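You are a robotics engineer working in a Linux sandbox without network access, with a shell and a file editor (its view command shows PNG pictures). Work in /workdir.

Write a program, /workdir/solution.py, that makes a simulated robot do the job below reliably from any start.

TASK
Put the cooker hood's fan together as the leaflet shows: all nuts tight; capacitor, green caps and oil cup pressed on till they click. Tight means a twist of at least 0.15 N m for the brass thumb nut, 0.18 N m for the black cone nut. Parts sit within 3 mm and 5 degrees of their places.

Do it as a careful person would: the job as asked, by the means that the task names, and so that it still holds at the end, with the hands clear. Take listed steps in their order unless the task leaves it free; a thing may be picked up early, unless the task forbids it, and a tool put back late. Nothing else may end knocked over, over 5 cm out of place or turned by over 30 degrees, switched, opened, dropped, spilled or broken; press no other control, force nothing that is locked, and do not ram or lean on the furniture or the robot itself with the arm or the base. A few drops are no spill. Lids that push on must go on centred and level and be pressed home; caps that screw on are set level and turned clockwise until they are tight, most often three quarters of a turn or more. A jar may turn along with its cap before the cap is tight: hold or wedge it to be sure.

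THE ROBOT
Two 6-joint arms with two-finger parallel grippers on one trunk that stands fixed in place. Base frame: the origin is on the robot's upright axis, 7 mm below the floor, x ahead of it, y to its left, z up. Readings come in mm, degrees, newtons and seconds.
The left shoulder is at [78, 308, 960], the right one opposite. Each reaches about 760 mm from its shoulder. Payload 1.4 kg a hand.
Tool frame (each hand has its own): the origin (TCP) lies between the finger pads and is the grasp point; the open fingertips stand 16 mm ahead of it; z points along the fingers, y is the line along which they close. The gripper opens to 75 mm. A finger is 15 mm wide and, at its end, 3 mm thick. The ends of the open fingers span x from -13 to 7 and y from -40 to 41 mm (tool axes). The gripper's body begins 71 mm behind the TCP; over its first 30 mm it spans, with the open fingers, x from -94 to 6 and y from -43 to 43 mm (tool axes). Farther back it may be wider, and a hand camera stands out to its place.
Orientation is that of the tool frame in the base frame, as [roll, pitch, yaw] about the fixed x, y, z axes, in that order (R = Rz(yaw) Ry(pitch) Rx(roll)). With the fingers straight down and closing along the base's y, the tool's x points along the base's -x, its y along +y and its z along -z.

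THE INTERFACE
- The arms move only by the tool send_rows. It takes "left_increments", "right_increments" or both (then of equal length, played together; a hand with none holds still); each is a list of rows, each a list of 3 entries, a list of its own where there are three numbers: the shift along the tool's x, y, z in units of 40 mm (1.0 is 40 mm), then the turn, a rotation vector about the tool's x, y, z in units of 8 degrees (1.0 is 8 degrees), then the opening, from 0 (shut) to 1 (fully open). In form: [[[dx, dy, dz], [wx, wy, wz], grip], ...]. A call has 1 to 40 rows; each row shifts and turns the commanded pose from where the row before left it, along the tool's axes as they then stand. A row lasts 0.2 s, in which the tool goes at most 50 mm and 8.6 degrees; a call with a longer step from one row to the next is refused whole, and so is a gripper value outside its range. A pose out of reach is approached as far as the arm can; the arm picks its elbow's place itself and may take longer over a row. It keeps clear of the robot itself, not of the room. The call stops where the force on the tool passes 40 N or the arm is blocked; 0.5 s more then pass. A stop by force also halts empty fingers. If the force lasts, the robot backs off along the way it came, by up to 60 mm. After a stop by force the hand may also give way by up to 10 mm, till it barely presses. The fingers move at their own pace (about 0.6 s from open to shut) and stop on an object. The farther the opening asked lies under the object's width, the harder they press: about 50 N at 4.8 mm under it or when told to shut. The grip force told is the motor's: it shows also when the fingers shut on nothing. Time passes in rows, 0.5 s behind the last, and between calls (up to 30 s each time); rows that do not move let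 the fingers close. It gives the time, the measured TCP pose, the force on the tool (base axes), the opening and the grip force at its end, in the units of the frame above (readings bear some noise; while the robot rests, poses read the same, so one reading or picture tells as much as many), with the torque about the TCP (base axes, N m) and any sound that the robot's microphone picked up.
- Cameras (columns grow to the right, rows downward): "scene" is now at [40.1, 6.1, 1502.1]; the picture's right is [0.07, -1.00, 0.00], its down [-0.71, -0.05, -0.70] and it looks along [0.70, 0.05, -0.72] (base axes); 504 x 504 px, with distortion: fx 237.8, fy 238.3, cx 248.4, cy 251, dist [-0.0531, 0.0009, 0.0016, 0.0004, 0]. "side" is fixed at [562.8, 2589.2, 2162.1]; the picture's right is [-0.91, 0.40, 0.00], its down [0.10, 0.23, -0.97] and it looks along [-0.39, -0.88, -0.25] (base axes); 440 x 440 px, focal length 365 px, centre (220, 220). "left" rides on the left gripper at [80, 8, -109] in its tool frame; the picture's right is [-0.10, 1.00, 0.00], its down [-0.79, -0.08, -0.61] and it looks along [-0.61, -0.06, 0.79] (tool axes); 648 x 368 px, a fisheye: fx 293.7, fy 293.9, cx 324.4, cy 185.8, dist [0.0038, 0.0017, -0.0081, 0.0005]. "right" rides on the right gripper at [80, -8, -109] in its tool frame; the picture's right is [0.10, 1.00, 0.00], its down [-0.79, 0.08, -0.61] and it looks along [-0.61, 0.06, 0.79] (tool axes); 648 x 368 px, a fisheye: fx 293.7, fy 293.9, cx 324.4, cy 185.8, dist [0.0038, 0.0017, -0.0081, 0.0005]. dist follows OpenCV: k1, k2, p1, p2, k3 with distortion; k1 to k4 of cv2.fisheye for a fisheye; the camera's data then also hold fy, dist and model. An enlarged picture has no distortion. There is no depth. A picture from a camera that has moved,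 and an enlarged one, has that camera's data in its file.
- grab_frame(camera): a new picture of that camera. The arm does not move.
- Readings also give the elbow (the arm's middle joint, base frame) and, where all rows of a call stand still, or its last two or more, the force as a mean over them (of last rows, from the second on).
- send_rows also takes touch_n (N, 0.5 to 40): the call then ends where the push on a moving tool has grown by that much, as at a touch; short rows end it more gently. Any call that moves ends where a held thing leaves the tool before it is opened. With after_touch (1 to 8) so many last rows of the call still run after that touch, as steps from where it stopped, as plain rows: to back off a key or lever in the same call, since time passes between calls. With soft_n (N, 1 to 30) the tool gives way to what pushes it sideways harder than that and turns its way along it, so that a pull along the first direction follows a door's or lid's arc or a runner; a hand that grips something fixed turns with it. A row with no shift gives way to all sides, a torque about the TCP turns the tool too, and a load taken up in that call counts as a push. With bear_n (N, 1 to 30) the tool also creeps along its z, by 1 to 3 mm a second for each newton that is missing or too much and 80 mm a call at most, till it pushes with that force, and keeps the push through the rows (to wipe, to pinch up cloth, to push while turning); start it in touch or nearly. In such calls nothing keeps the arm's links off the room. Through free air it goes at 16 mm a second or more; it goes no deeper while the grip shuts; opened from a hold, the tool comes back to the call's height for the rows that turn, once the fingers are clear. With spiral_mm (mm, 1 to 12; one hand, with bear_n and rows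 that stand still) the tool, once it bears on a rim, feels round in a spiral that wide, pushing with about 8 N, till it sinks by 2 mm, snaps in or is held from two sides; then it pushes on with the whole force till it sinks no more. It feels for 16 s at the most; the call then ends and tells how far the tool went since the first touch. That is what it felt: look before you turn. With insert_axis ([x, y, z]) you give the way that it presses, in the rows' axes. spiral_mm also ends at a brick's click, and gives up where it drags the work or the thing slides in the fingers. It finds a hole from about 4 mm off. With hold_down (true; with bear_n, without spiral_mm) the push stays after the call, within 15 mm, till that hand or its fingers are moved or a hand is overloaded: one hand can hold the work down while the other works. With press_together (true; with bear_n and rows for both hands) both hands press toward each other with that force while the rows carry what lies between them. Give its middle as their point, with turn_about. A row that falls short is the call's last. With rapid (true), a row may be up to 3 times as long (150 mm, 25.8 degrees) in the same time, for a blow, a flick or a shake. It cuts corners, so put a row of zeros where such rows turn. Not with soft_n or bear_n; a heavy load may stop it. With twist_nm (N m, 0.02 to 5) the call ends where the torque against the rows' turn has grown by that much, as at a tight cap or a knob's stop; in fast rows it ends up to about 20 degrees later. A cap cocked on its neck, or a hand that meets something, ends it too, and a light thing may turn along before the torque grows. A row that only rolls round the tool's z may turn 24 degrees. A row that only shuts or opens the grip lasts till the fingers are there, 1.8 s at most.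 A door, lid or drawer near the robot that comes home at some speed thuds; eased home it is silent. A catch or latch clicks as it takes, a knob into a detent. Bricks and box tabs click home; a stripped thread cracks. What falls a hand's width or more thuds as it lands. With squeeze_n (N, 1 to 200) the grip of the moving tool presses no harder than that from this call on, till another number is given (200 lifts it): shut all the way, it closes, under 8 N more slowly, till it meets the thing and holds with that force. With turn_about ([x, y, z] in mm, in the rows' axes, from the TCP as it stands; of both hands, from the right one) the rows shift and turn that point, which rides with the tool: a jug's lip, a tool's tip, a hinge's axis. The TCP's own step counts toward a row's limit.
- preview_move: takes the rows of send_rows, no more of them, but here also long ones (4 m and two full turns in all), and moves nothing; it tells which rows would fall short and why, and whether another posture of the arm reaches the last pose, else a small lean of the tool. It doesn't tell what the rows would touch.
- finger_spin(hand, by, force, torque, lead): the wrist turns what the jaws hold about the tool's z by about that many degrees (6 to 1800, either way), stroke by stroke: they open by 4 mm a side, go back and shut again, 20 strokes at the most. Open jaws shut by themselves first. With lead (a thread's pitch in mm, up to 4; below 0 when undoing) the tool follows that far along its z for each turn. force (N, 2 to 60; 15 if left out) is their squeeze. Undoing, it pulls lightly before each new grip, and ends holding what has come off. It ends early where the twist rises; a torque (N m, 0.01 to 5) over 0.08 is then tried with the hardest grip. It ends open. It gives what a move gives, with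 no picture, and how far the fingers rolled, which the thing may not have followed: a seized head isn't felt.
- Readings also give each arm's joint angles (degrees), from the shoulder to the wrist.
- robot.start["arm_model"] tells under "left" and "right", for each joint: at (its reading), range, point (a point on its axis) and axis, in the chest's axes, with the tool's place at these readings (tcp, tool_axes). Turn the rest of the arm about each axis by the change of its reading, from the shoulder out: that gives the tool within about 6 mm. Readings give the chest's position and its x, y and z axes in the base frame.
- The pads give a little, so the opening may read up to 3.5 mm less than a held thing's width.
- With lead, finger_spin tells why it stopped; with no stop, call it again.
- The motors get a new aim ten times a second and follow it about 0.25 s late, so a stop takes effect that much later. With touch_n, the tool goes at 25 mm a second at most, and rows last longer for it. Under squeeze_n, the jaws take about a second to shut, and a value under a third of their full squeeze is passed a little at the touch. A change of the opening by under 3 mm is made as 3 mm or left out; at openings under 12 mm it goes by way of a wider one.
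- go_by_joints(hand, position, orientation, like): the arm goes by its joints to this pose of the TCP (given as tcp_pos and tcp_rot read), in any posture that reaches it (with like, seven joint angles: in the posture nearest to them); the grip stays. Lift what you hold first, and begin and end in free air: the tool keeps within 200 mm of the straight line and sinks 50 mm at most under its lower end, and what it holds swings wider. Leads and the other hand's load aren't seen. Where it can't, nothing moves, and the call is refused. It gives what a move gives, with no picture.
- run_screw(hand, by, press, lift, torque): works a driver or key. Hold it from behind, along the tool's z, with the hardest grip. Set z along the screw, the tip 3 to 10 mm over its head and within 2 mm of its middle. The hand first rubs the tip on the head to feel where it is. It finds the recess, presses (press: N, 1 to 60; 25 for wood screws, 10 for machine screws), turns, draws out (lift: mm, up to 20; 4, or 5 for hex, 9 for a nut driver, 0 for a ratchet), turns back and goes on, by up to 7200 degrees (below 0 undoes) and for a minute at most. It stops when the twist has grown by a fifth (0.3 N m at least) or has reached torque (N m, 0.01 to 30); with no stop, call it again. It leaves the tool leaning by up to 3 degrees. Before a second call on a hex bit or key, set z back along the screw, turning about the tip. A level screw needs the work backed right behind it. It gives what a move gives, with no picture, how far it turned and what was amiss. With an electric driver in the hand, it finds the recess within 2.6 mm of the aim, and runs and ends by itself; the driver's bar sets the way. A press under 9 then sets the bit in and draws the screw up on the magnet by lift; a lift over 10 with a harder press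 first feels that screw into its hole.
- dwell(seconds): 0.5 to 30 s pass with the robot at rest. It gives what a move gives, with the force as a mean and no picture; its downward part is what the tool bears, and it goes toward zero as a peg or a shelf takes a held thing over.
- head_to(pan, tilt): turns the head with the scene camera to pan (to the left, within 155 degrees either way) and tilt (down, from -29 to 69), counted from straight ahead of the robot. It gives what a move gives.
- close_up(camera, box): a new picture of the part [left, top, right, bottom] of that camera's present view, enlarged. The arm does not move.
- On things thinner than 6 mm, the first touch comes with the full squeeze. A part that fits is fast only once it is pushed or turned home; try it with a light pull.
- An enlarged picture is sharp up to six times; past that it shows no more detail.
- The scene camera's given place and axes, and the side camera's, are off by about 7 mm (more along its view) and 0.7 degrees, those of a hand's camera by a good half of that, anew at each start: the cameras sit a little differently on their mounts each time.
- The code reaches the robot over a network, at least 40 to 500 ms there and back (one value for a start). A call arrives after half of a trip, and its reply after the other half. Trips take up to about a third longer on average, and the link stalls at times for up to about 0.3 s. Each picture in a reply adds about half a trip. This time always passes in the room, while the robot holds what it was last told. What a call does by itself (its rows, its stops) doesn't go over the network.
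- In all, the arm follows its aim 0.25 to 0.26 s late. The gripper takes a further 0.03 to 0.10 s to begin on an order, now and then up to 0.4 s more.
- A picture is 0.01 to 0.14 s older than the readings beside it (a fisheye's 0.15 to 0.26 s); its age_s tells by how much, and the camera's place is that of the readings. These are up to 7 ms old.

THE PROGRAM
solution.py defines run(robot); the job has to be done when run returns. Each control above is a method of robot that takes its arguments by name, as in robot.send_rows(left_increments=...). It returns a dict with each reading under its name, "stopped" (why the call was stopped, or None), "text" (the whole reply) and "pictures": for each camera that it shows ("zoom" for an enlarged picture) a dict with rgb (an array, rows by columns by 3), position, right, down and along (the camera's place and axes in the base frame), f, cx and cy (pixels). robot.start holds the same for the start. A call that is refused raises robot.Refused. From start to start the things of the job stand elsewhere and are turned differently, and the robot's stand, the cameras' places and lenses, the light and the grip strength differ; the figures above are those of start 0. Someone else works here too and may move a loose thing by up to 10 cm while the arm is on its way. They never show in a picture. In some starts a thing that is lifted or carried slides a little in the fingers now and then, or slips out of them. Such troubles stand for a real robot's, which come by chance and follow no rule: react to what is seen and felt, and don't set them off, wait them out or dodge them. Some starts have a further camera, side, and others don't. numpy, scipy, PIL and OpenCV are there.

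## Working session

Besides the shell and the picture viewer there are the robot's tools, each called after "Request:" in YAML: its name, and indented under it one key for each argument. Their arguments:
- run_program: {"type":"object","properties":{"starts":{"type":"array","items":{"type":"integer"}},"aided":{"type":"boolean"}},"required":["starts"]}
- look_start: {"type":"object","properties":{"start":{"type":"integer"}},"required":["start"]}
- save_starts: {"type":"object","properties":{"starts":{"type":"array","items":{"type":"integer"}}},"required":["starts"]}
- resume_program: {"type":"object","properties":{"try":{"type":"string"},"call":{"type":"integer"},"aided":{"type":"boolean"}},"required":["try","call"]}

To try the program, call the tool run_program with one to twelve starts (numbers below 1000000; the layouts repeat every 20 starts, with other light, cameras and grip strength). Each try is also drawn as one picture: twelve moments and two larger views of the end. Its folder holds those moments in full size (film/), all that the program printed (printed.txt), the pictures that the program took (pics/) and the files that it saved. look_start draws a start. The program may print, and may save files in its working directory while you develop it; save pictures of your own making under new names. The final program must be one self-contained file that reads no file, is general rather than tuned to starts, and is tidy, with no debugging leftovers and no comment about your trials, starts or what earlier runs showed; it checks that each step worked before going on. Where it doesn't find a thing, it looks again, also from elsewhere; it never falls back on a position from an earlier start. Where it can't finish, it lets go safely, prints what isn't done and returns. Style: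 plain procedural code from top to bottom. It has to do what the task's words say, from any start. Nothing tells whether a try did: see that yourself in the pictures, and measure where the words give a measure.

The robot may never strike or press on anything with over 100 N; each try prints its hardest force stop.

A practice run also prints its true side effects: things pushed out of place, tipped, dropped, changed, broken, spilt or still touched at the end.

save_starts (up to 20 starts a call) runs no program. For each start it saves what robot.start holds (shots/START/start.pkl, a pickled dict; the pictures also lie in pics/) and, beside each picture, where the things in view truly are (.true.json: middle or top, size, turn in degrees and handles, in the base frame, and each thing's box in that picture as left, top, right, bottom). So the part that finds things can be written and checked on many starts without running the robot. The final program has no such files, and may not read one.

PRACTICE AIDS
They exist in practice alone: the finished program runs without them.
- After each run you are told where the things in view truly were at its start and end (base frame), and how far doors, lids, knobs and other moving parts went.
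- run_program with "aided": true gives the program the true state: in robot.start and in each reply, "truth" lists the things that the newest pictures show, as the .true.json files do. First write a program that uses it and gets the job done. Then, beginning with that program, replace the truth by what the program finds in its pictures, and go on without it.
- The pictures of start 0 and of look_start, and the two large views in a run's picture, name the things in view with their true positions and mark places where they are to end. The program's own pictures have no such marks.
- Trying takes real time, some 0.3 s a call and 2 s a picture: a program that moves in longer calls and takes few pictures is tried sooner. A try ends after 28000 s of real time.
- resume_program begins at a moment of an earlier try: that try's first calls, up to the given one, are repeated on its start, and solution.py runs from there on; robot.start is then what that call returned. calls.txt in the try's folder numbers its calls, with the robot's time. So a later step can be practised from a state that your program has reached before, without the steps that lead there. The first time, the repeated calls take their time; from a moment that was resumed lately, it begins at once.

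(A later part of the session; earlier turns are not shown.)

```bash
cd /workdir && cat src/m4_paths.py src/m5_vision.py
```

```text
# ------------------------------------------------------------ keeping clear

# The gripper's body, its motor and wrist, the camera's stalk and the camera.
HAND_BOXES = np.array([[(-96, -45, -103), (8, 45, -66)], [(-79, -35, -215), (-9, 35, -101)],
                       [(-12, -15, -128), (80, 15, -112)],
                       [(78, -23, -139), (98, 23, -100)], [(69, -23, -129), (107, 23, -109)]], float)
FINGER_DEPTHS = np.array([0, 3, 8, 14, 27.6, 56, 66, 73, 87])           # back from the tip
FINGER_THICKNESS = np.array([2.3, 3, 3.9, 4.9, 7.3, 19.4, 23.6, 27, 27])
FINGER_BACK = np.array([-6.3, -8.4, -11.8, -16, -25.3, -45, -59, -93, -93])
FINGER_TIP = 16.0
HOME = np.array([-25.0, -15, 100, 75, 90, 0])
BODY_CORNERS = np.vstack([box_corners(box) for box in HAND_BOXES])
FINGER_CORNERS = np.array([(x, y, FINGER_TIP - depth)
                           for depth, thickness, back in zip(FINGER_DEPTHS, FINGER_THICKNESS, FINGER_BACK)
                           for x in (7, 0, back) for y in (0, thickness)])


def finger_corners(width, side):
    return (FINGER_CORNERS + (0, width / 2, 0)) * (1, side, 1)


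def gap_to_hand(points, width):
    """Least distance from the hand to points given in the tool's frame."""
    points = points[(np.abs(points - (5, 0, -100)) < (130, 95, 145)).all(axis=1)]
    if not len(points):
        return 25.0
    x, out, depth = points[:, 0], np.abs(points[:, 1]) - width / 2, FINGER_TIP - points[:, 2]
    fingers = np.max([-depth, x - 7, (np.interp(depth, FINGER_DEPTHS, FINGER_BACK) - x) * 0.82, -out,
                      out - np.interp(depth, FINGER_DEPTHS, FINGER_THICKNESS), depth - 87], axis=0)
    boxes = np.maximum(HAND_BOXES[:, :1] - points, points - HAND_BOXES[:, 1:]).max(axis=2)
    return min(fingers.min(), boxes.min())


def slabs():
    """The low things that lie on the table, each as its pose and its far top corner."""
    return WORLD['mats'] + [(WORLD['plate']['pose'], PLATE_SLAB)]


def gap_to_ground(points):
    """Least distance to table, mats and plate; from above, 2 mm closer counts as the same."""
    gap = points[:, 2].min() - WORLD['table'] + 2
    for frame, corner in slabs():
        local = apply(invert(frame), points)
        beside = (np.abs(local[:, :2]) - corner[:2]).max(axis=1)
        gap = min(gap, np.maximum(beside, local[:, 2] - corner[2] + 2).min())
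    return gap


def pose_of(thing):
    """A fitted part rides with the plate."""
    return WORLD['plate']['pose'] @ thing['seat'] if 'seat' in thing else thing['pose']


def middle_of(thing):
    return apply(pose_of(thing), SHAPES[thing['kind']]['centre'])


def reach_to(hand, thing):
    return length((middle_of(thing) - shoulder(hand))[:2])


def things(*but):
    """All known things that no hand holds."""
    left_out = [id(thing) for thing in but] + [id(arm['part']) for arm in ARM.values()]
    return [thing for thing in [WORLD['plate']] + WORLD['parts'] if id(thing) not in left_out]


def obstacles(*but, near=None):
    skins = [apply(pose_of(thing), SHAPES[thing['kind']]['skin']) for thing in things(*but)]
    points = np.vstack(skins + [WORLD['walls']])
    return points if near is None else points[np.linalg.norm(points - near, axis=1) < 230]


def clearance(tool, width, points, load=None):
    """Least distance of the hand, and of its load (shape and hold), from everything."""
    local = apply(invert(tool), points)
    corners = np.vstack([BODY_CORNERS, finger_corners(width, 1), finger_corners(width, -1)])
    gap = min(gap_to_hand(local, width), gap_to_ground(apply(tool, corners)))
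    if load:
        shape, hold = load
        x, y, z = apply(invert(hold), local).T
        around = np.max([np.hypot(x, y) - shape['girth'], -z, z - shape['height']], axis=0)
        gap = min(gap, around.min(initial=99), gap_to_ground(apply(tool @ hold, shape['skin'][::5])))
    return gap


def load_of(hand):
    part = ARM[hand]['part']
    return part and (SHAPES[part['kind']], ARM[hand]['hold'])


def stepping_stones(hand, q):
    """Postures above and nearer than q, through which a path may go."""
    tool = tool_at(hand, q)
    outward = rot_z(-SIDE[hand] * q[0])
    stones = [np.r_[q[0], -5, 85, 60, 90, q[5] / 2], np.r_[q[0], HOME[1:]]]
    for rise, back in ((30, 0), (70, 0), (120, 0), (50, 60), (130, 60), (200, 40), (200, 130)):
        for pitch in (0, 8, 16, 28, 45):
            leaning = turned_about(tool, tool[:3, 3], rotation_of(-pitch * outward[:, 1]))
            stone = joints_for(hand, shifted(leaning, rise * UP - back * outward[:, 0]), 2)
            if stone is not None:
                stones.append(stone)
                break
    return stones


def find_path(hand, goal, margin):
    """The shortest clear way over stepping stones, as joint-space corners, or None."""
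    arm = ARM[hand]
    points, load, width = obstacles(), load_of(hand), max(arm['width'], arm['opening'])
    nodes = [arm['q'], goal] + stepping_stones(hand, arm['q']) + stepping_stones(hand, goal)
    frames = [tool_at(hand, q) for q in nodes]
    ends = [(frame[:3, 3], clearance(frame, width, points, load) - 1) for frame in frames[:2]]

    def span(i, j):
        step = difference(frames[i], frames[j])
        return length(step[:3]) + 2 * length(step[3:])

    def is_clear(i, j):
        for q in np.linspace(nodes[i], nodes[j], 2 + int(span(i, j) / 14))[1:]:
            tool = tool_at(hand, q)
            needed = min([margin] + [gap + 0.2 * length(tool[:3, 3] - end) for end, gap in ends])
            if clearance(tool, width, points, load) < needed:
                return False
        return True

    queue, reached = [(0.0, 0.0, [0])], set()
    while queue:
        _, cost, route = heapq.heappop(queue)
        here = route[-1]
        if here in reached or (here and not is_clear(route[-2], here)):
            continue
        if here == 1:
            return [nodes[i] for i in route]
        reached.add(here)
        for there in set(range(len(nodes))) - reached:
            total = cost + span(here, there) + 20
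            heapq.heappush(queue, (total + span(there, 1), total, route + [there]))
    return None


def travel(hand, goal):
    """Takes an arm to these joint angles, clear of all known things and of the other arm."""
    if goal is not HOME and np.abs(ARM[OTHER[hand]]['q'] - HOME).max() > 10:
        travel(OTHER[hand], HOME)
    corners = find_path(hand, goal, 22) or find_path(hand, goal, 8)
    if not corners: note('NO PATH', hand, ARM[hand]['q'], goal)  #DEV
    return bool(corners) and follow(hand, paced(hand, corners, 40))


def park():
    for hand in SIDE:
        if np.abs(ARM[hand]['q'] - HOME).max() > 10:
            travel(hand, HOME)
# ------------------------------------------------------------------- seeing

FISHEYE_FOCAL, FISHEYE_CENTRE, FISHEYE_SIZE = 293.8, np.array([324.0, 185.0]), np.array([648, 368])


def camera_now(hand):
    return tool_now(hand) @ camera_mount(hand, ARM[hand]['calibration'])


def take_view(hand, centre, half):
    """An enlarged picture of a square of the hand camera's frame."""
    half = min(max(half, 54), 184)
    centre = np.clip(centre, half, FISHEYE_SIZE - half)
    box = [int(round(edge)) for edge in np.r_[centre - half, centre + half]]
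    picture = WORLD['robot'].close_up(camera=hand, box=box)['pictures']['zoom']
    DEV['calls'] += 1  #DEV
    axes = np.array([picture['right'], picture['down'], picture['along']]).T
    q = inverse(hand, pose(axes, picture['position']) @ invert(CAMERA_MOUNT[hand]))
    if q is not None:
        store_joints(hand, q)
    view = {'rgb': picture['rgb'], 'focal': picture['f'], 'centre': np.array([picture['cx'], picture['cy']]) - 0.5,
            'hand': hand, 'q': ARM[hand]['q'], 'camera': camera_now(hand)}
    view['free'] = free_pixels(view, tool_now(hand), ARM[hand]['width'])
    DEV['n'] += 1; view['n'] = DEV['n']; view['width'] = ARM[hand]['width']; view['tool'] = tool_now(hand)  #DEV
    pickle.dump({k: (v if k != 'rgb' else cv2.imencode('.jpg', v, [1, 96, cv2.IMWRITE_JPEG_SAMPLING_FACTOR, cv2.IMWRITE_JPEG_SAMPLING_FACTOR_444])[1]) for k, v in view.items() if k != 'free'}, open('view%03d.pkl' % DEV['n'], 'wb'))  #DEV
    return view


def photograph(hand, point, radius):
    """An enlarged picture of a ball in space."""
    seen = apply(invert(camera_now(hand)), point)
    centre = FISHEYE_CENTRE + FISHEYE_FOCAL * math.atan2(length(seen[:2]), seen[2]) * unit(seen[:2])
    return take_view(hand, centre, FISHEYE_FOCAL * math.atan(radius / length(seen)))


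def project(view, points):
    seen = apply(invert(view['camera']), points)
    return seen[..., :2] / np.maximum(seen[..., 2:], 1) * view['focal'] + view['centre']


def back_project(view, pixel, height):
    ray = view['camera'][:3, :3] @ np.r_[(pixel - view['centre']) / view['focal'], 1]
    return view['camera'][:3, 3] + ray * (height - view['camera'][2, 3]) / min(ray[2], -0.05)


def free_pixels(view, tool, width):
    """Marks what the hand's own fingers and body leave uncovered."""
    free = np.zeros(view['rgb'].shape[:2], np.uint8)
    free[2:-2, 2:-2] = 1
    border = int(view['focal'] * (0.012 if WORLD['mats'] else 0.04))
    pieces = [finger_corners(width, side)[rows] for side in (1, -1) for rows in (slice(30), slice(24, 42), slice(36, 54))]
    for corners in pieces + [box_corners(HAND_BOXES[0])]:
        hull = cv2.convexHull(project(view, apply(tool, corners)).astype(np.int32))
        cv2.fillConvexPoly(free, hull, 0)
        cv2.polylines(free, [hull], True, 0, 2 * border + 1)
    return free


def is_free(view, pixels):
    cells = np.clip(np.round(pixels).astype(int), 0, np.array(view['free'].shape[::-1]) - 1)
    return view['free'][cells[..., 1], cells[..., 0]] > 0


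# Each colour's log red/green, log blue/green and log brightness, and how much each may vary.
COLOURS = {'wood': ((0.26, -0.27, 4.85), (0.05, 0.06, 0.6)), 'yellow': ((0.13, -0.51, 5.03), (0.05, 0.09, 0.5)),
           'orange': ((0.39, -0.38, 4.97), (0.05, 0.06, 0.4)), 'grey': ((0.02, -0.04, 4.95), (0.08, 0.08, 0.7)),
           'black': ((0.0, 0.01, 4.35), (0.08, 0.08, 0.35)), 'white': ((0.04, -0.07, 5.35), (0.07, 0.07, 0.25)),
           'red': ((0.81, -0.12, 4.55), (0.15, 0.1, 0.6)), 'green': ((-0.6, -0.5, 4.65), (0.2, 0.2, 0.6)),
           'blue': ((-0.35, 0.4, 4.65), (0.2, 0.2, 0.6)), 'brass': ((0.26, -0.82, 4.45), (0.08, 0.14, 0.4)),
           'brown': ((0.44, -0.58, 4.6), (0.08, 0.1, 0.3)), 'slate': ((-0.01, 0.0, 4.4), (0.1, 0.15, 0.35))}


def colours(view):
    """The picture at half size in log colours, balanced on the table and the mats."""
    if 'colours' not in view:
        logs = np.log(cv2.resize(view['rgb'], None, fx=0.5, fy=0.5, interpolation=cv2.INTER_AREA) + np.float32(8))
        image = cv2.transform(logs, np.array([[1, -1, 0], [0, -1, 1], [1 / 3] * 3]))
        sample = image[::4, ::4][view['free'][::8, ::8] > 0]
        ground = np.array([COLOURS[name][0] for name in ('wood', 'yellow', 'orange', 'grey')])
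        casts = np.array(list(itertools.product(np.arange(-0.09, 0.1, 0.03), repeat=2)))
        misses = np.linalg.norm((sample[::5, None] - ground)[None, ..., :2] - casts[:, None, None], axis=3).min(axis=2)
        cast = casts[(np.minimum(misses, 0.06).mean(axis=1) + 0.1 * np.hypot(*casts.T)).argmin()]
        offsets = sample[:, None] - ground[:3]
        near = offsets[np.linalg.norm(offsets[..., :2] - cast, axis=2) < 0.05]
        view['colours'] = image - np.float32(np.median(near, axis=0) if len(near) > 150 else np.r_[cast, 0])
        view['cast'] = cast  #DEV
    return view['colours']


def likeness(view, colour):
    """How much each free pixel of the half-size picture is of this colour."""
    middle, sigma = np.float32(COLOURS[colour])
    misses = cv2.transform(np.square((colours(view) - middle) / sigma), np.ones((1, 3)))
    return np.exp(-0.5 * misses) * view['free'][::2, ::2]


def gradients(view):
    if 'gradients' not in view:
        image = 20 * np.sqrt(cv2.GaussianBlur(view['rgb'].astype(np.float32), (0, 0), 0.9) + 10)
        view['gradients'] = [cv2.Sobel(image, -1, 1, 0, scale=0.125), cv2.Sobel(image, -1, 0, 1, scale=0.125)]
    return view['gradients']


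def edge_maps(view):
    """Edge strength in each of eight directions, at a quarter of the picture's size."""
    if 'edge_maps' not in view:
        gx, gy = gradients(view)
        xx, yy, xy = [cv2.pyrDown(cv2.transform(product, np.ones((1, 3)))) for product in (gx * gx, gy * gy, gx * gy)]
        view['edge_maps'] = []
        for angle in np.arange(8) * math.pi / 8:
            c, s = math.cos(angle), math.sin(angle)
            power = xx * (c * c) + yy * (s * s) + xy * (2 * c * s)
            strength = power / (power + 8) * np.square(np.square(power / (xx + yy + 1e-6)))
            coarse = cv2.dilate(strength, np.ones((3, 3), np.uint8))[::2, ::2]
            view['edge_maps'].append(cv2.GaussianBlur(coarse, (0, 0), 0.7))
    return view['edge_maps']


def hidden_by(shape, frame, points, eye):
    """Which points this solid hides from the eye."""
    back = np.linalg.inv(frame)
    points, eye = apply(back, points), apply(back, eye)
    far = np.linalg.norm(eye - points, axis=1, keepdims=True)
    rays = (eye - points) / far
    near = np.linalg.norm(np.cross(shape['centre'] - points, rays), axis=1) < shape['size']
    p, d, far = points[near], rays[near], far[near]
    level = shape['cones'][:, 3] == shape['cones'][:, 5]
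    with np.errstate(all='ignore'):
        x, y, r0, z0, r1, _ = shape['cones'][level].T
        t = (z0 - p[:, 2:]) / d[:, 2:]
        r = np.hypot(p[:, :1] + t * d[:, :1] - x, p[:, 1:2] + t * d[:, 1:2] - y)
        hit = ((t > 0.6) & (t < far) & ((r - r0) * (r - r1) < 0)).any(axis=1)
        x, y, r0, z0, r1, z1 = shape['cones'][~level].T
        slope = (r1 - r0) / (z1 - z0)
        x, y, r = p[:, :1] - x, p[:, 1:2] - y, r0 + slope * (p[:, 2:] - z0) - 0.02
        a = d[:, :1] ** 2 + d[:, 1:2] ** 2 - (slope * d[:, 2:]) ** 2
        b = x * d[:, :1] + y * d[:, 1:2] - r * slope * d[:, 2:]
        root = np.sqrt(b * b - a * (x * x + y * y - r * r))
        for t in ((root - b) / a, (-root - b) / a):
            z = p[:, 2:] + t * d[:, 2:]
            hit |= ((t > 0.6) & (t < far) & ((z - z0) * (z - z1) < 0)).any(axis=1)
        for low, high, turn in shape['blocks']:
            t0, t1 = (low + 0.02 - p @ turn) / (d @ turn), (high - 0.02 - p @ turn) / (d @ turn)
            enter, leave = np.minimum(t0, t1).max(axis=1), np.maximum(t0, t1).min(axis=1)
            hit |= (leave > enter) & (leave > 0.6) & (enter < far[:, 0])
    near[near] = hit
    return near


def edges_of(shape, frame, eye):
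    """Points and tangents of a solid's creases and of its silhouette from the eye."""
    eye = apply(np.linalg.inv(frame), eye)
    x, y, radius, z, slope, rise = shape['walls'].T
    cosine = (radius + slope * (eye[2] - z)) / (np.hypot(eye[0] - x, eye[1] - y) + 1e-6)
    points, tangents = [shape['creases']], [shape['tangents']]
    for side in (1, -1):
        angle = np.arctan2(eye[1] - y, eye[0] - x) + side * np.arccos(np.clip(cosine, -1, 1))
        c, s, real = np.cos(angle), np.sin(angle), np.abs(cosine) < 1
        points.append(np.c_[x + radius * c, y + radius * s, z][real])
        tangents.append(np.c_[slope * c * rise, slope * s * rise, rise][real])
    return apply(frame, np.vstack(points)), np.vstack(tangents) @ frame[:3, :3].T


def outline(view, model, frame, blockers=()):
    """The visible edges of a model (shapes with their poses in it): points, pixels, normals, lengths."""
    eye = view['camera'][:3, 3]
    solids = [(shape, frame @ seat) for shape, seat in model]
    points, tangents = map(np.vstack, zip(*[edges_of(shape, at, eye) for shape, at in solids]))
    shown = np.flatnonzero(is_free(view, project(view, points)))
    for shape, at in list(blockers) + solids[::-1]:
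        shown = shown[~hidden_by(shape, at, points[shown], eye)]
    points, pixels = points[shown], project(view, points[shown])
    along = project(view, points + 0.01 * tangents[shown]) - pixels
    lengths = np.linalg.norm(along, axis=1) + 1e-9
    return points, pixels, along[:, ::-1] * (1, -1) / lengths[:, None], 100 * lengths


def edges_across(view, pixels, normals, reach):
    """Offsets and strengths of the picture's edges along each normal."""
    steps = np.arange(-reach - 1, reach + 2)
    where = (pixels[:, None] + steps[:, None] * normals[:, None]).astype(np.float32)
    gx, gy = [cv2.remap(gradient, where, None, cv2.INTER_LINEAR) for gradient in gradients(view)]
    power = np.square(gx * normals[:, None, :1] + gy * normals[:, None, 1:]).sum(axis=2)
    strength = power / (power + 4) * (power / ((gx * gx + gy * gy).sum(axis=2) + 1e-6)) ** 4
    size = np.sqrt(power)
    a, b, c = size[:, :-2], size[:, 1:-1], size[:, 2:]
    offsets = steps[1:-1] + np.clip(0.5 * (a - c) / np.minimum(a - 2 * b + c, -1e-6), -0.5, 0.5)
    return offsets, np.where((b >= a) & (b > c), strength[:, 1:-1], 0)


def pixel_rates(view, points):
    """How each point's pixel moves with the point."""
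    axes = view['camera'][:3, :3].T
    seen = apply(invert(view['camera']), points)[..., None]
    return (axes[:2] - seen[..., :2, :] / seen[..., 2:, :] * axes[2]) * view['focal'] / seen[..., 2:, :]


def align(view, model, frame, doubt, blockers=()):
    """Slides the model's outline over the picture to where it matches best."""
    points, pixels, normals, lengths = outline(view, model, frame, blockers)
    if len(points) < 10:
        return frame, 0.0
    rates = pixel_rates(view, points.mean(axis=0))
    scatter = rates @ doubt[:3, :3] @ rates.T + 4 * np.eye(2)
    reach = min(45, 1 + int(0.6 * math.sqrt(scatter.diagonal().max())))
    maps = [np.pad(strength, reach + 1) for strength in edge_maps(view)]
    votes = np.zeros((2 * reach + 1, 2 * reach + 1), np.float32)
    bins = np.round(np.arctan2(normals[:, 1], normals[:, 0]) * 8 / math.pi).astype(int) % 8
    for (x, y), direction in zip((np.round(pixels / 4).astype(int) + 1).tolist(), bins.tolist()):
        votes += maps[direction][y:y + 2 * reach + 1, x:x + 2 * reach + 1]
    shifts = 4.0 * (np.indices(votes.shape)[::-1].reshape(2, -1).T - reach)
    scores = votes.ravel() / len(points) - 0.008 * (shifts @ np.linalg.inv(scatter) * shifts).sum(axis=1)
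    best = shifts[scores.argmax()]
    return shifted(frame, doubt[:3, :3] @ rates.T @ np.linalg.solve(scatter, best)), scores.max()


def fit(view, model, expected, doubt, blockers=(), start=None, widths=(4, 2.5, 1.5, 1.0)):
    """Fits a model's pose to the picture's edges, given the expected pose and its covariance.

    The result's score is the share of the model's edges that the picture shows.
    """
    frame = align(view, model, expected, doubt, blockers)[0] if start is None else start
    middle = pose(np.eye(3), model[0][0]['centre'])
    trust = np.linalg.inv(doubt)
    for width in widths:
        points, pixels, normals, lengths = outline(view, model, frame, blockers)
        if len(points) < 10:
            return {'pose': expected, 'doubt': doubt, 'score': 0.0, 'support': 0.0}
        local = apply(invert(frame), points)
        offsets, strengths = edges_across(view, pixels, normals, int(3 * width) + 1)
        lengths = np.minimum(lengths, 15)
        for _ in range(4):
            points, pivot = apply(frame, local), (frame @ middle)[:3, 3]
            misses = offsets - ((project(view, points) - pixels) * normals).sum(axis=1, keepdims=True)
            odds = strengths * np.exp(-0.5 * np.square(misses / width))
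            total = odds.sum(axis=1)
            weights = total / (total + 0.25) * lengths / max(15, lengths.sum() / 80) / width
            slopes = np.einsum('ni,nij->nj', normals, pixel_rates(view, points))
            slopes = np.c_[slopes, np.radians(np.cross(points - pivot, slopes))]
            firmness = slopes.T @ (slopes * weights[:, None]) + trust
            pull = slopes.T @ (weights * (odds * misses).sum(axis=1) / (total + 1e-9))
            step = np.linalg.solve(firmness, pull + trust @ difference(expected @ middle, frame @ middle))
            frame = shifted(turned_about(frame, pivot, rotation_of(step[3:])), step[:3])
    found = (strengths * np.exp(-0.5 * np.square(misses / 1.5))).max(axis=1)
    return {'pose': frame, 'doubt': np.linalg.inv(firmness), 'score': found @ lengths / lengths.sum(),
            'support': (found - 0.25) @ lengths}


def model_of(kind):
    return [(SHAPES[kind], np.eye(4))]


def blockers_for(hand, *but):
    """The solids that may stand between this hand's camera and what it looks at."""
    solids = [(SHAPES[thing['kind']], pose_of(thing)) for thing in things(*but)]
    load = load_of(hand)
    return solids + ([(load[0], tool_now(hand) @ load[1])] if load else [])


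def viewpoints(hand, point, nearest, farthest, count, askew=10):
    """Random postures from which the hand's camera has a point in its open field."""
    random = WORLD['random']
    back = invert(camera_mount(hand, ARM[hand]['calibration']))
    bearing = heading(point - shoulder(hand))
    found = []
    for _ in range(60 * count):
        gaze = (rot_z(bearing + random.uniform(-60, 60)) @ rot_y(180 - random.uniform(12, 62))
                @ rot_z(90 + random.uniform(-2, 2) * askew))
        axes = gaze @ rot_x(-random.uniform(4, 20)) @ rot_y(random.uniform(-askew, askew))
        q = joints_for(hand, pose(axes, point - gaze[:, 2] * random.uniform(nearest, farthest)) @ back, 3)
        if q is not None:
            found.append(q)
        if len(found) == count:
            break
    return found
def show(view, label, *items):  #DEV
    image = view['rgb'][..., ::-1].copy()  #DEV
    for model, frame, *rest in items:  #DEV
        for u in outline(view, model, frame, *rest)[1]: cv2.circle(image, tuple(np.round(u * 8).astype(int)), 10, (255, 0, 255), -1, cv2.LINE_AA, 3)  #DEV
    image = image[::-1, ::-1].copy()  #DEV
    for colour, thick in (((0, 0, 0), 6), ((255, 255, 255), 2)): cv2.putText(image, '%d %s' % (view['n'], label), (8, 634), 0, 1.1, colour, thick)  #DEV
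    if DEV['save']: cv2.imwrite('v%03d.jpg' % view['n'], image)  #DEV
    return image  #DEV
```

```bash
cd /workdir && cat src/m6_calibrate.py src/m7_find.py
```

```text
# -------------------------------------------- finding the plate, calibrating

GRID_STEP = 2.0
GRID = np.stack(np.meshgrid(np.arange(80, 900, GRID_STEP), np.arange(-760, 900, GRID_STEP), indexing='ij'), axis=-1)


def from_above(view, image, height):
    """An image that lies over this view, laid out on the grid at a height."""
    scale = len(image) / len(view['rgb'])
    lens = np.diag([view['focal'] * scale, view['focal'] * scale, 1])
    lens[:2, 2] = (view['centre'] + 0.5) * scale - 0.5
    plane = np.array([[0, GRID_STEP, GRID[0, 0, 0]], [GRID_STEP, 0, GRID[0, 0, 1]], [0, 0, height], [0, 0, 1]])
    warp = lens @ invert(view['camera'])[:3] @ plane
    rows, columns = GRID.shape[:2]
    ahead = np.arange(rows)[:, None] * warp[2, 1] > -warp[2, 2] - np.arange(columns) * warp[2, 0]
    return ahead * cv2.warpPerspective(image.astype(np.float32), warp, (columns, rows),
                                       flags=cv2.INTER_LINEAR | cv2.WARP_INVERSE_MAP)


def disc(radius):
    return cv2.getStructuringElement(cv2.MORPH_ELLIPSE, (2 * radius + 1, 2 * radius + 1))


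def spot_plate(view):
    """Tries the plate's shape on each grey square of the picture."""
    eye = view['camera'][:3, 3]
    height = shoulder(view['hand'])[2] - 210
    grey = (from_above(view, likeness(view, 'grey'), height) > 0.25).astype(np.uint8)
    grey = cv2.morphologyEx(cv2.morphologyEx(grey, cv2.MORPH_CLOSE, disc(3)), cv2.MORPH_OPEN, disc(10))
    model, doubt, guesses = model_of('plate'), spread(15, 15, 15, 5, 5, 5), []
    for contour in cv2.findContours(grey, cv2.RETR_EXTERNAL, cv2.CHAIN_APPROX_SIMPLE)[0]:
        (column, row), sides, angle = cv2.minAreaRect(contour)
        if not 150 < GRID_STEP * min(sides) <= GRID_STEP * max(sides) < 330:
            continue
        middle = np.r_[GRID[0, 0] + GRID_STEP * np.array([row, column]), height]
        for yaw, skew, scale in itertools.product((0, 90, 180, 270), (-3, 0, 3), (0.9, 0.95, 1, 1.05, 1.1)):
            guess = pose(rot_z(yaw + skew - angle), eye + (middle - eye) * scale - PLATE_SLAB[2] * UP)
            guesses.append(align(view, model, guess, doubt))
    guesses.sort(key=lambda guess: -guess[1])
    fits = [fit(view, model, guess, doubt, start=guess, widths=(10, 7, 5, 4, 3, 2, 1.4, 1)) for guess, _ in guesses[:6]]
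    return max(fits, key=lambda found: found['score'], default={'score': 0.0})


def sight_plate(view, sway):
    """Fits the plate freely, from a camera whose roll is unsure by sway degrees."""
    model, expected, camera = model_of('plate'), WORLD['plate']['pose'], view['camera']
    doubt = spread(*[6 * sway] * 3, 4, 4, 4)
    guesses = [align(view, model, shifted(turned_about(expected, camera[:3, 3], rotation_of(camera[:3, 2] * roll)),
                                          camera[:3, 2] * depth), doubt)
               for roll in np.arange(1 - sway, sway, 2) for depth in np.arange(2 - sway, sway, 3) * 4]
    guesses.sort(key=lambda guess: -guess[1])
    fits = [fit(view, model, guess, spread(20, 20, 20, 5, 5, 5), start=guess, widths=(8, 5, 3.5, 2.5, 1.5, 1)[first:])
            for guess, _ in guesses[:3] for first in (0, 3)]
    return max(fits, key=lambda found: found['score'])


def adjust_calibration(sights):
    """Solves for both arms' errors and the plate's place from all sights of the plate."""
    hands = list(SIDE)
    plate, middle = WORLD['plate']['pose'], pose(np.eye(3), SHAPES['plate']['centre'])
    values = np.r_[np.ravel([ARM[hand]['calibration'] for hand in hands]), plate[:3, 3], heading(plate[:3, 0])]
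    guess = np.r_[np.ravel([CALIBRATION_GUESS] * 2), values[48:]]
    trust = np.diag(1 / np.square(np.r_[np.ravel([CALIBRATION_SIGMA] * 2), [500] * 4]))

    def miss(values, hand, q, seen):
        calibration = values[:48].reshape(2, 4, 6)[hands.index(hand)]
        camera = true_tool(hand, calibration, q) @ camera_mount(hand, calibration)
        error = difference(camera @ seen @ middle, pose(rot_z(values[51]), values[48:51]) @ middle)
        return error / (0.4, 0.4, 0.4, 0.09, 0.09, 0.09)

    for turn in range(4):
        firmness, pull = trust.copy(), trust @ (guess - values)
        for sight in sights:
            error = miss(values, *sight)
            used = np.r_[24 * hands.index(sight[0]) + np.arange(24), 48:52]
            slopes = np.zeros((6, 52))
            slopes[:, used] = np.array([miss(values + step, *sight) - error for step in 0.05 * np.eye(52)[used]]).T * 20
            weight = 1 / (1 + error @ error / 30) if turn > 1 else 1
            firmness += weight * slopes.T @ slopes
            pull -= weight * slopes.T @ error
        values = values + np.linalg.solve(firmness, pull)
    DEV['cal'] = np.array([length(miss(values, *sight)) for sight in sights]), np.sqrt(np.linalg.inv(firmness).diagonal())[[12, 13, 14, 36, 37, 38]]  #DEV
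    for hand, calibration in zip(hands, values[:48].reshape(2, 4, 6)):
        ARM[hand]['calibration'] = calibration
    WORLD['plate']['pose'] = pose(rot_z(values[51]), values[48:51])
    WORLD['table'] = values[50]


def swing_to(hand, q):
    """A move high over the table, for when nothing is known of what stands on it."""
    follow(hand, paced(hand, [ARM[hand]['q'], np.array(q, float)], 42))


def first_sight_of_plate():
    for slew, wrist, hand in itertools.product((30, 8, 52, -15), (68, 55, 82), SIDE):
        swing_to(OTHER[hand], HOME)
        swing_to(hand, [slew, -15, 100, wrist, 90, 0])
        view = take_view(hand, FISHEYE_CENTRE, 184)
        found = spot_plate(view)
        note('spot plate', hand, view['n'], found['score'])  #DEV
        if found['score'] > 0.55:
            show(view, 'first', (model_of('plate'), found['pose']))  #DEV
            WORLD['plate']['pose'] = found['pose']
            return hand, view['q'], invert(view['camera']) @ found['pose']
    raise RuntimeError('the back plate was not found')


def is_lofty(hand, q):
    """Whether the hand stays over the tallest part, short of the leaflet and away from the other hand."""
    corners = apply(tool_at(hand, q), np.vstack([BODY_CORNERS, (0, 0, FINGER_TIP)]))
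    return (corners[:, 2].min() > WORLD['table'] + 175 and corners[:, 0].max() < WORLD['plate']['pose'][0, 3] + 60
            and corners[:, 0].min() > 110 and -110 < (SIDE[hand] * corners[:, 1]).min()
            and np.abs(corners[:, 1]).max() < 540)


def calibrate():
    """Looks at the plate from many postures to learn where the hands and cameras really are."""
    sights = [first_sight_of_plate()]
    adjust_calibration(sights)
    for hand in (sights[0][0], OTHER[sights[0][0]]):
        swing_to(OTHER[hand], HOME)
        visited = []
        for _ in range(18):
            known = sum(sight[0] == hand for sight in sights)
            if known == 11:
                break
            options = viewpoints(hand, apply(WORLD['plate']['pose'], 35 * UP), 290, 520, 120, 28 if known > 1 else 5)
            options.sort(key=lambda q: -min([length((q - old) * (2, 1, 1, 1, 1.3, 0.8)) for old in visited],
                                            default=-abs(q[5]) - abs(q[4] - 90)))
            goal = next((q for q in options if q[2] > 48 and is_lofty(hand, q)
                         and tool_at(hand, (q + ARM[hand]['q']) / 2)[2, 3] > WORLD['table'] + 190), None)
            if goal is None:
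                continue
            visited.append(goal)
            swing_to(hand, goal)
            view = photograph(hand, apply(WORLD['plate']['pose'], 45 * UP), 165 if known > 1 else 210)
            found = sight_plate(view, 7 if known == 0 else 5 if known < 4 else 3)
            note('sight', hand, view['n'], found['score'], goal, difference(found['pose'], WORLD['plate']['pose']))  #DEV
            show(view, 'sight %.2f' % found['score'], (model_of('plate'), found['pose']))  #DEV
            if found['score'] > 0.5:
                sights.append((hand, view['q'], invert(view['camera']) @ found['pose']))
                adjust_calibration(sights)
        if known < 6:
            raise RuntimeError('the %s arm could not be calibrated' % hand)
    DEV['sights'] = sights  #DEV
    note('calibrated', *DEV['cal'], '\n', ARM['left']['calibration'].ravel(), '\n', ARM['right']['calibration'].ravel(), WORLD['plate']['pose'][:3, 3])  #DEV
# ------------------------------------------------------------ finding parts

# For each kind: how many there are, its colour, and the height and radius of its coloured patch.
LOOKS = {'housing': (1, 'slate', 100, 78), 'motor': (1, 'blue', 20, 26), 'impeller': (1, 'grey', 15, 62),
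         'grease guard': (1, 'grey', 14, 52), 'oil cup': (1, 'brown', 15, 23), 'capacitor': (1, 'grey', 9, 18),
         'cone nut': (1, 'black', 13, 14), 'spacer': (1, 'white', 8, 9), 'thumb nut': (3, 'brass', 11, 11),
         'rubber mount': (3, 'red', 7, 10), 'green cap': (3, 'green', 9, 8)}
BIG_KINDS = ('housing', 'motor', 'impeller', 'grease guard')
YAW_PERIOD = {'housing': 360, 'motor': 120, 'capacitor': 180}    # all other parts are round
TWO_ENDED = ('rubber mount', 'spacer')


def share_of(views, colour, *heights):
    """For each cell of the grid, the share of the views that see this colour there."""
    total, weights = 0, 1e-7
    for view in views:
        eye, image = view['camera'][:3, 3], likeness(view, colour)
        nearness = 1 / (np.square(GRID[:, :1, 0] - eye[0]) + np.square(GRID[:1, :, 1] - eye[1]) + 200 ** 2)
        total += nearness * np.min([from_above(view, image, height) for height in heights], axis=0)
        weights += nearness * from_above(view, view['free'][::2, ::2], heights[0])
    return total / weights


def span_of(values, least):
    """The range that these coordinates of a filled rectangle cover."""
    edges = np.arange(values.min() - 4, values.max() + 5)
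    counts = np.convolve(np.histogram(values, edges)[0], np.ones(3), 'same')
    full = np.flatnonzero(counts > least * np.percentile(counts, 80))
    return edges[full[0]] + 0.5, edges[full[-1]] + 0.5


def map_table(views):
    """Finds the mats, the table's near edge and the foot of the leaflet."""
    table = WORLD['table']
    cells = np.dstack([GRID, np.full(GRID.shape[:2], table)])
    wood = share_of(views, 'wood', table)
    patches = []
    for colour in ('yellow', 'orange'):
        mask = share_of(views, colour, table + MAT_HEIGHT, table + 3) > 0.15 + 0.5 * wood
        _, labels, stats, _ = cv2.connectedComponentsWithStats(cv2.morphologyEx(np.uint8(mask), cv2.MORPH_OPEN, disc(2)))
        if len(stats) < 2:
            raise RuntimeError('the %s mat was not found' % colour)
        patches.append(cells[labels == 1 + stats[1:, cv2.CC_STAT_AREA].argmax()])
    yaw = (cv2.minAreaRect(np.vstack(patches)[:, :2].astype(np.float32))[2] + 45) % 90 - 45
    bench = pose(rot_z(yaw), WORLD['plate']['pose'][:3, 3])
    spans = np.array([[span_of(values, 0.23) for values in apply(invert(bench), patch).T[:2]] for patch in patches])
    WORLD['mats'] = [(bench @ pose(np.eye(3), np.r_[span.mean(axis=1), 0]), np.r_[np.ptp(span, axis=1) / 2, MAT_HEIGHT])
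                     for span in spans]
    right, left = spans[:, 1].min(), spans[:, 1].max()
    depth, across, _ = apply(invert(bench), cells[wood > 0.35]).T
    edge = span_of(depth[(depth < 0) & (np.abs(across) < 140)], 0.4)[0]
    depth, across, _ = apply(invert(bench), cells[share_of(views, 'grey', table) > 0.35]).T
    feet = [np.percentile(np.r_[depth[(depth > 160) & (np.abs(across - y) < 20)], 330], 3) for y in (-80, 0, 80)]
    foot = np.polyfit((-80, 0, 80), feet, 1)
    ends = span_of(np.r_[across[(np.abs(depth - np.polyval(foot, across) - 35) < 20) & (np.abs(across) < 260)], 0], 0.5)
    leaflet = [(np.polyval(foot, y) + 0.2 * z, y, z) for y in np.linspace(*ends, 24) for z in range(0, 280, 15)]
    sides = [(x, y, z) for x in range(-300, 300, 20) for y in (left + 240, right - 270) for z in range(0, 100, 20)]
    WORLD.update(bench=bench, edge=edge, foot=foot, right=right, left=left, walls=apply(bench, leaflet + sides))
    note('table', yaw, spans.ravel(), WORLD['mats'][0][1], WORLD['mats'][1][1], edge, foot, np.array(ends))  #DEV


def on_bench(point, inset):
    """Whether a point lies in the working area, by this much."""
    depth, across, _ = apply(invert(WORLD['bench']), point)
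    far = np.polyval(WORLD['foot'], across) - 8 if abs(across) < 270 else WORLD['foot'][1] + 90
    return (WORLD['edge'] + inset < depth < far - inset
            and WORLD['right'] - 170 + inset < across < WORLD['left'] + 170 - inset)


def levels_near(point, radius):
    """The heights of the table, the mats or the plate within a radius of a point."""
    points = point + radius * np.vstack([circle(2, 1), np.zeros(3)])
    heights = np.zeros(len(points))
    for frame, corner in slabs():
        heights[(np.abs(apply(invert(frame), points)) < corner)[:, :2].all(axis=1)] = corner[2]
    return WORLD['table'] + np.unique(heights)


def resting_turns(kind, leaning):
    """The ways in which a part may stand or lie, and also lean if it is at a mat's edge."""
    if kind in BIG_KINDS:
        yaws = [rot_z(yaw) for yaw in range(0, YAW_PERIOD.get(kind, 1), 6)]
        return yaws + [rot_z(yaw) @ rot_x(7) @ rot_z(-yaw) for yaw in range(0, 360, 60) if leaning]
    if kind == 'capacitor':
        return [rot_z(yaw) @ rot_x(tilt) for yaw in range(0, 180, 10) for tilt in (0, 90)]
    rings = [(0, 360), (90, 22.5), (180, 360)] + [(28, 45), (152, 45)] * leaning
    return [rot_z(yaw) @ rot_x(tilt) for tilt, step in rings for yaw in np.arange(0, 360, step)
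            if tilt < 90 or kind not in TWO_ENDED or tilt + yaw / 180 < 91]


def resting_height(kind, turn):
    """How high a part's middle is over what it rests on."""
    return -((SHAPES[kind]['skin'] - SHAPES[kind]['centre']) @ turn[2]).min()


def locate(view, kind, middle, sway, blockers):
    """Finds how a part lies whose middle is within some sway mm of this point."""
    model, centre, eye = model_of(kind), SHAPES[kind]['centre'], view['camera'][:3, 3]
    size = SHAPES[kind]['size'] * view['focal'] / length(middle - eye)
    widths = [width for width in (7, 5, 3.5, 2.5, 1.7, 1.2, 1) if width < max(2, size / 12)]
    levels = levels_near(middle, SHAPES[kind]['size'] + sway)
    lean = 4 if kind in BIG_KINDS else 12
    cases = [(level, False, spread(sway, sway, 1, 0.6, 0.6, 12)) for level in levels]
    cases.append((levels[0], True, spread(sway, sway, 3, lean, lean, 12)))
    fits = []
    for level, leaning, doubt in cases:
        guesses = []
        for turn in resting_turns(kind, leaning):
            point = eye + (middle - eye) * (level + resting_height(kind, turn) - eye[2]) / (middle - eye)[2]
            guesses.append(align(view, model, pose(turn, point - turn @ centre), doubt, blockers))
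        for guess, _ in sorted(guesses, key=lambda guess: -guess[1])[:4]:
            found = fit(view, model, guess, doubt, blockers, guess, widths)
            beneath = levels_near(apply(found['pose'], centre), SHAPES[kind]['girth'] + 3 if leaning else 2)
            likely = len(beneath) > 1 if leaning else level in beneath
            fits.append((found['support'] * (0.92 if leaning else 1) * (1 if likely else 0.7), found))
    return max(fits, key=lambda item: item[0])[1]


def clear_views(views, point, radius, blockers):
    """The views that show a ball in space best, the nearest first."""
    ball = point + radius * np.vstack([np.eye(3), -np.eye(3)[:2], np.zeros(3)])

    def cost(view):
        hidden = ~is_free(view, project(view, ball))
        for shape, at in blockers:
            hidden |= hidden_by(shape, at, ball, view['camera'][:3, 3])
        return length(point - view['camera'][:3, 3]) + 150 * hidden.sum()

    return sorted([view for view in views if is_free(view, project(view, ball)).sum() > 2], key=cost)


def is_taken(point):
    """Whether a known part lies there."""
    return any(length((point - middle_of(part))[:2]) < LOOKS[part['kind']][3] + 4
               or np.hypot(*(apply(pose_of(part), SHAPES[part['kind']]['skin']) - point).T[:2]).min() < 9.5 * (part['kind'] == 'motor')
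               for part in things(WORLD['plate']))


def candidates(views, kind):
    """Places where a patch of this kind's colour and size shows, the clearest first."""
    _, colour, height, radius = LOOKS[kind]
    share = share_of(views, colour, WORLD['table'] + 6 + height).astype(np.float32)
    kernels = [disc(round(radius * scale / GRID_STEP)) for scale in (1, 1.8)]
    inner, outer = [cv2.filter2D(share, -1, kernel / kernel.sum()) for kernel in kernels]
    evidence = inner - (1.2 if colour == 'grey' else 1) * outer
    peaks = np.argwhere((evidence > 0.07) & (evidence >= cv2.dilate(evidence, np.ones((radius + 1,) * 2, np.uint8))))
    places = [(evidence[tuple(cell)], np.r_[GRID[tuple(cell)], WORLD['table'] + 6 + height]) for cell in peaks]
    places.sort(key=lambda place: -place[0])
    return [(strength, point) for strength, point in places if on_bench(point, 0) and not is_taken(point)]


def examine(views, kind, point):
    """Fits a part at a candidate's place in the best view, and scores it in the next ones too."""
    blockers = [(SHAPES[thing['kind']], pose_of(thing)) for thing in things() if thing['kind'] in BIG_KINDS]
    views = clear_views(views, point, LOOKS[kind][3], blockers)[:3]
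    if not views:
        return None, 0.0
    middle = np.r_[point[:2], WORLD['table'] + 8 + SHAPES[kind]['centre'][2]] if kind in BIG_KINDS else point
    found = locate(views[0], kind, middle, 3 + LOOKS[kind][3] / 6, blockers)
    scores = [found['score']]
    for view in views[1:]:
        found = fit(view, model_of(kind), found['pose'], found['doubt'] + spread(1.5, 1.5, 1.5, 1, 1, 1), blockers,
                    widths=(2.5, 1.5, 1))
        scores.append(found['score'])
    for view in views:
        view.pop('gradients', None)
    DEV['examined'] = views[-1], scores  #DEV
    return {'kind': kind, 'pose': found['pose']}, np.mean(scores)


def find_parts(views, kind):
    """Adds the parts of a kind that are not yet known and that these views show."""
    missing = LOOKS[kind][0] - sum(part['kind'] == kind for part in WORLD['parts'])
    if not missing:
        return
    finds = []
    for strength, point in candidates(views, kind)[:missing + 2]:
        part, score = examine(views, kind, point)
        note('candidate', kind, point.round(), strength, score, part and tilt_of(part['pose']))  #DEV
        if score > 0.42 and score + strength > 0.6:
            finds.append((score + strength, part))
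    for _, part in sorted(finds, key=lambda find: -find[0]):
        if missing and not is_taken(part['pose'][:3, 3]):
            WORLD['parts'].append(part)
            missing -= 1


def survey(hands):
    """Pictures of the table on these hands' sides, from high above."""
    plate, views = WORLD['plate']['pose'][:3, 3], []
    for hand in hands:
        park()
        ends = [-SIDE[hand] * heading(point - shoulder(hand)) for point in (plate, (400, plate[1] + SIDE[hand] * 500, 0))]
        for reach, count in (((-25, 112, 82), 3), ((10, 75, 82), 4), ((38, 44, 82), 4)):
            for slew in np.linspace(*ends, count):
                swing_to(hand, [slew, *reach, 90, 0])
                views.append(take_view(hand, (FISHEYE_CENTRE[0], 0), 150))
            ends.reverse()
    return views


def take_stock(views):
    for kind in LOOKS:
        find_parts(views, kind)


def go_and_look(hand, point, distance, *but):
    """Brings the hand's camera to a clear view of a point, from about this far."""
    points, blockers = obstacles(), blockers_for(hand, *but)
    ball = point + 12 * np.vstack([np.eye(3), -np.eye(3)[:2]])

    def cost(q):
        eye = (tool_at(hand, q) @ CAMERA_MOUNT[hand])[:3, 3]
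        hidden = sum(hidden_by(shape, at, ball, eye).sum() for shape, at in blockers)
        return length(eye - point) + 60 * hidden + 2 * abs(angle_between(eye - point, UP) - 38) + 0.3 * abs(q[5])

    options = [q for q in viewpoints(hand, point, distance, distance + 170, 40)
               if clearance(tool_at(hand, q), 75, points) > 24]
    return any(travel(hand, q) for q in sorted(options, key=cost)[:3])


def read_label(view, frame):
    """Turns a lying capacitor's frame so that its top is the end that the print lies nearer to."""
    face = np.sign(frame[2, 1])
    x, z = np.meshgrid(*[np.arange(-14.5, 14.6, 0.25)] * 2)
    pixels = project(view, apply(frame, np.dstack([x, np.full(x.shape, 9 * face), z + 17])))
    image = cv2.remap(view['rgb'].mean(axis=2), pixels.astype(np.float32), None, cv2.INTER_LINEAR)
    ink = cv2.morphologyEx(cv2.GaussianBlur(image, (0, 0), 1.5), cv2.MORPH_TOPHAT, disc(9))
    ink = ink > 0.5 * np.percentile(ink, 97)
    offset = np.array([x[ink].mean(), z[ink].mean()])
    note('label', offset, ink.mean())  #DEV
    quarter = round(math.degrees(math.atan2(*offset)) / 90)
    return frame @ turned_about(np.eye(4), SHAPES['capacitor']['centre'], rot_y(90 * quarter))


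def inspect(part):
    """Takes a close look at how a loose part lies, and tells whether it is still there."""
    kind, middle = part['kind'], middle_of(part)
    size = SHAPES[kind]['size']
    hand = min(SIDE, key=lambda hand: reach_to(hand, part))
    go_and_look(hand, middle, 150 + 1.5 * size, part)
    view, blockers = photograph(hand, middle, 1.1 * size + 22), blockers_for(hand, part)
    found = locate(view, kind, middle, 5, blockers)
    if kind == 'capacitor' and abs(found['pose'][2, 1]) > 0.7:
        frame = read_label(view, found['pose'])
        found = fit(view, model_of(kind), frame, found['doubt'] + spread(1, 1, 0.5, 1, 1, 1), blockers, frame, (7, 4, 2, 1))
    note('inspect', kind, hand, view['n'], found['score'], tilt_of(found['pose']), middle_of({'kind': kind, 'pose': found['pose']}) - middle)  #DEV
    show(view, 'inspect %.2f' % found['score'], (model_of(kind), found['pose'], blockers))  #DEV
    part['pose'], part['doubt'] = found['pose'], found['doubt']
    if found['score'] > 0.5:
        return True
    look_again(hand, part)
    return False


def look_again(hand, part):
    """Forgets where a part was, and looks for it round that place."""
    middle = middle_of(part)
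    WORLD['parts'] = [other for other in WORLD['parts'] if other is not part]
    views = []
    for offset in (-50, 0, 50):
        point = np.array([middle[0], middle[1] + offset, WORLD['table']])
        go_and_look(hand, point, 330)
        views.append(photograph(hand, point, 190))
    take_stock(views)
```

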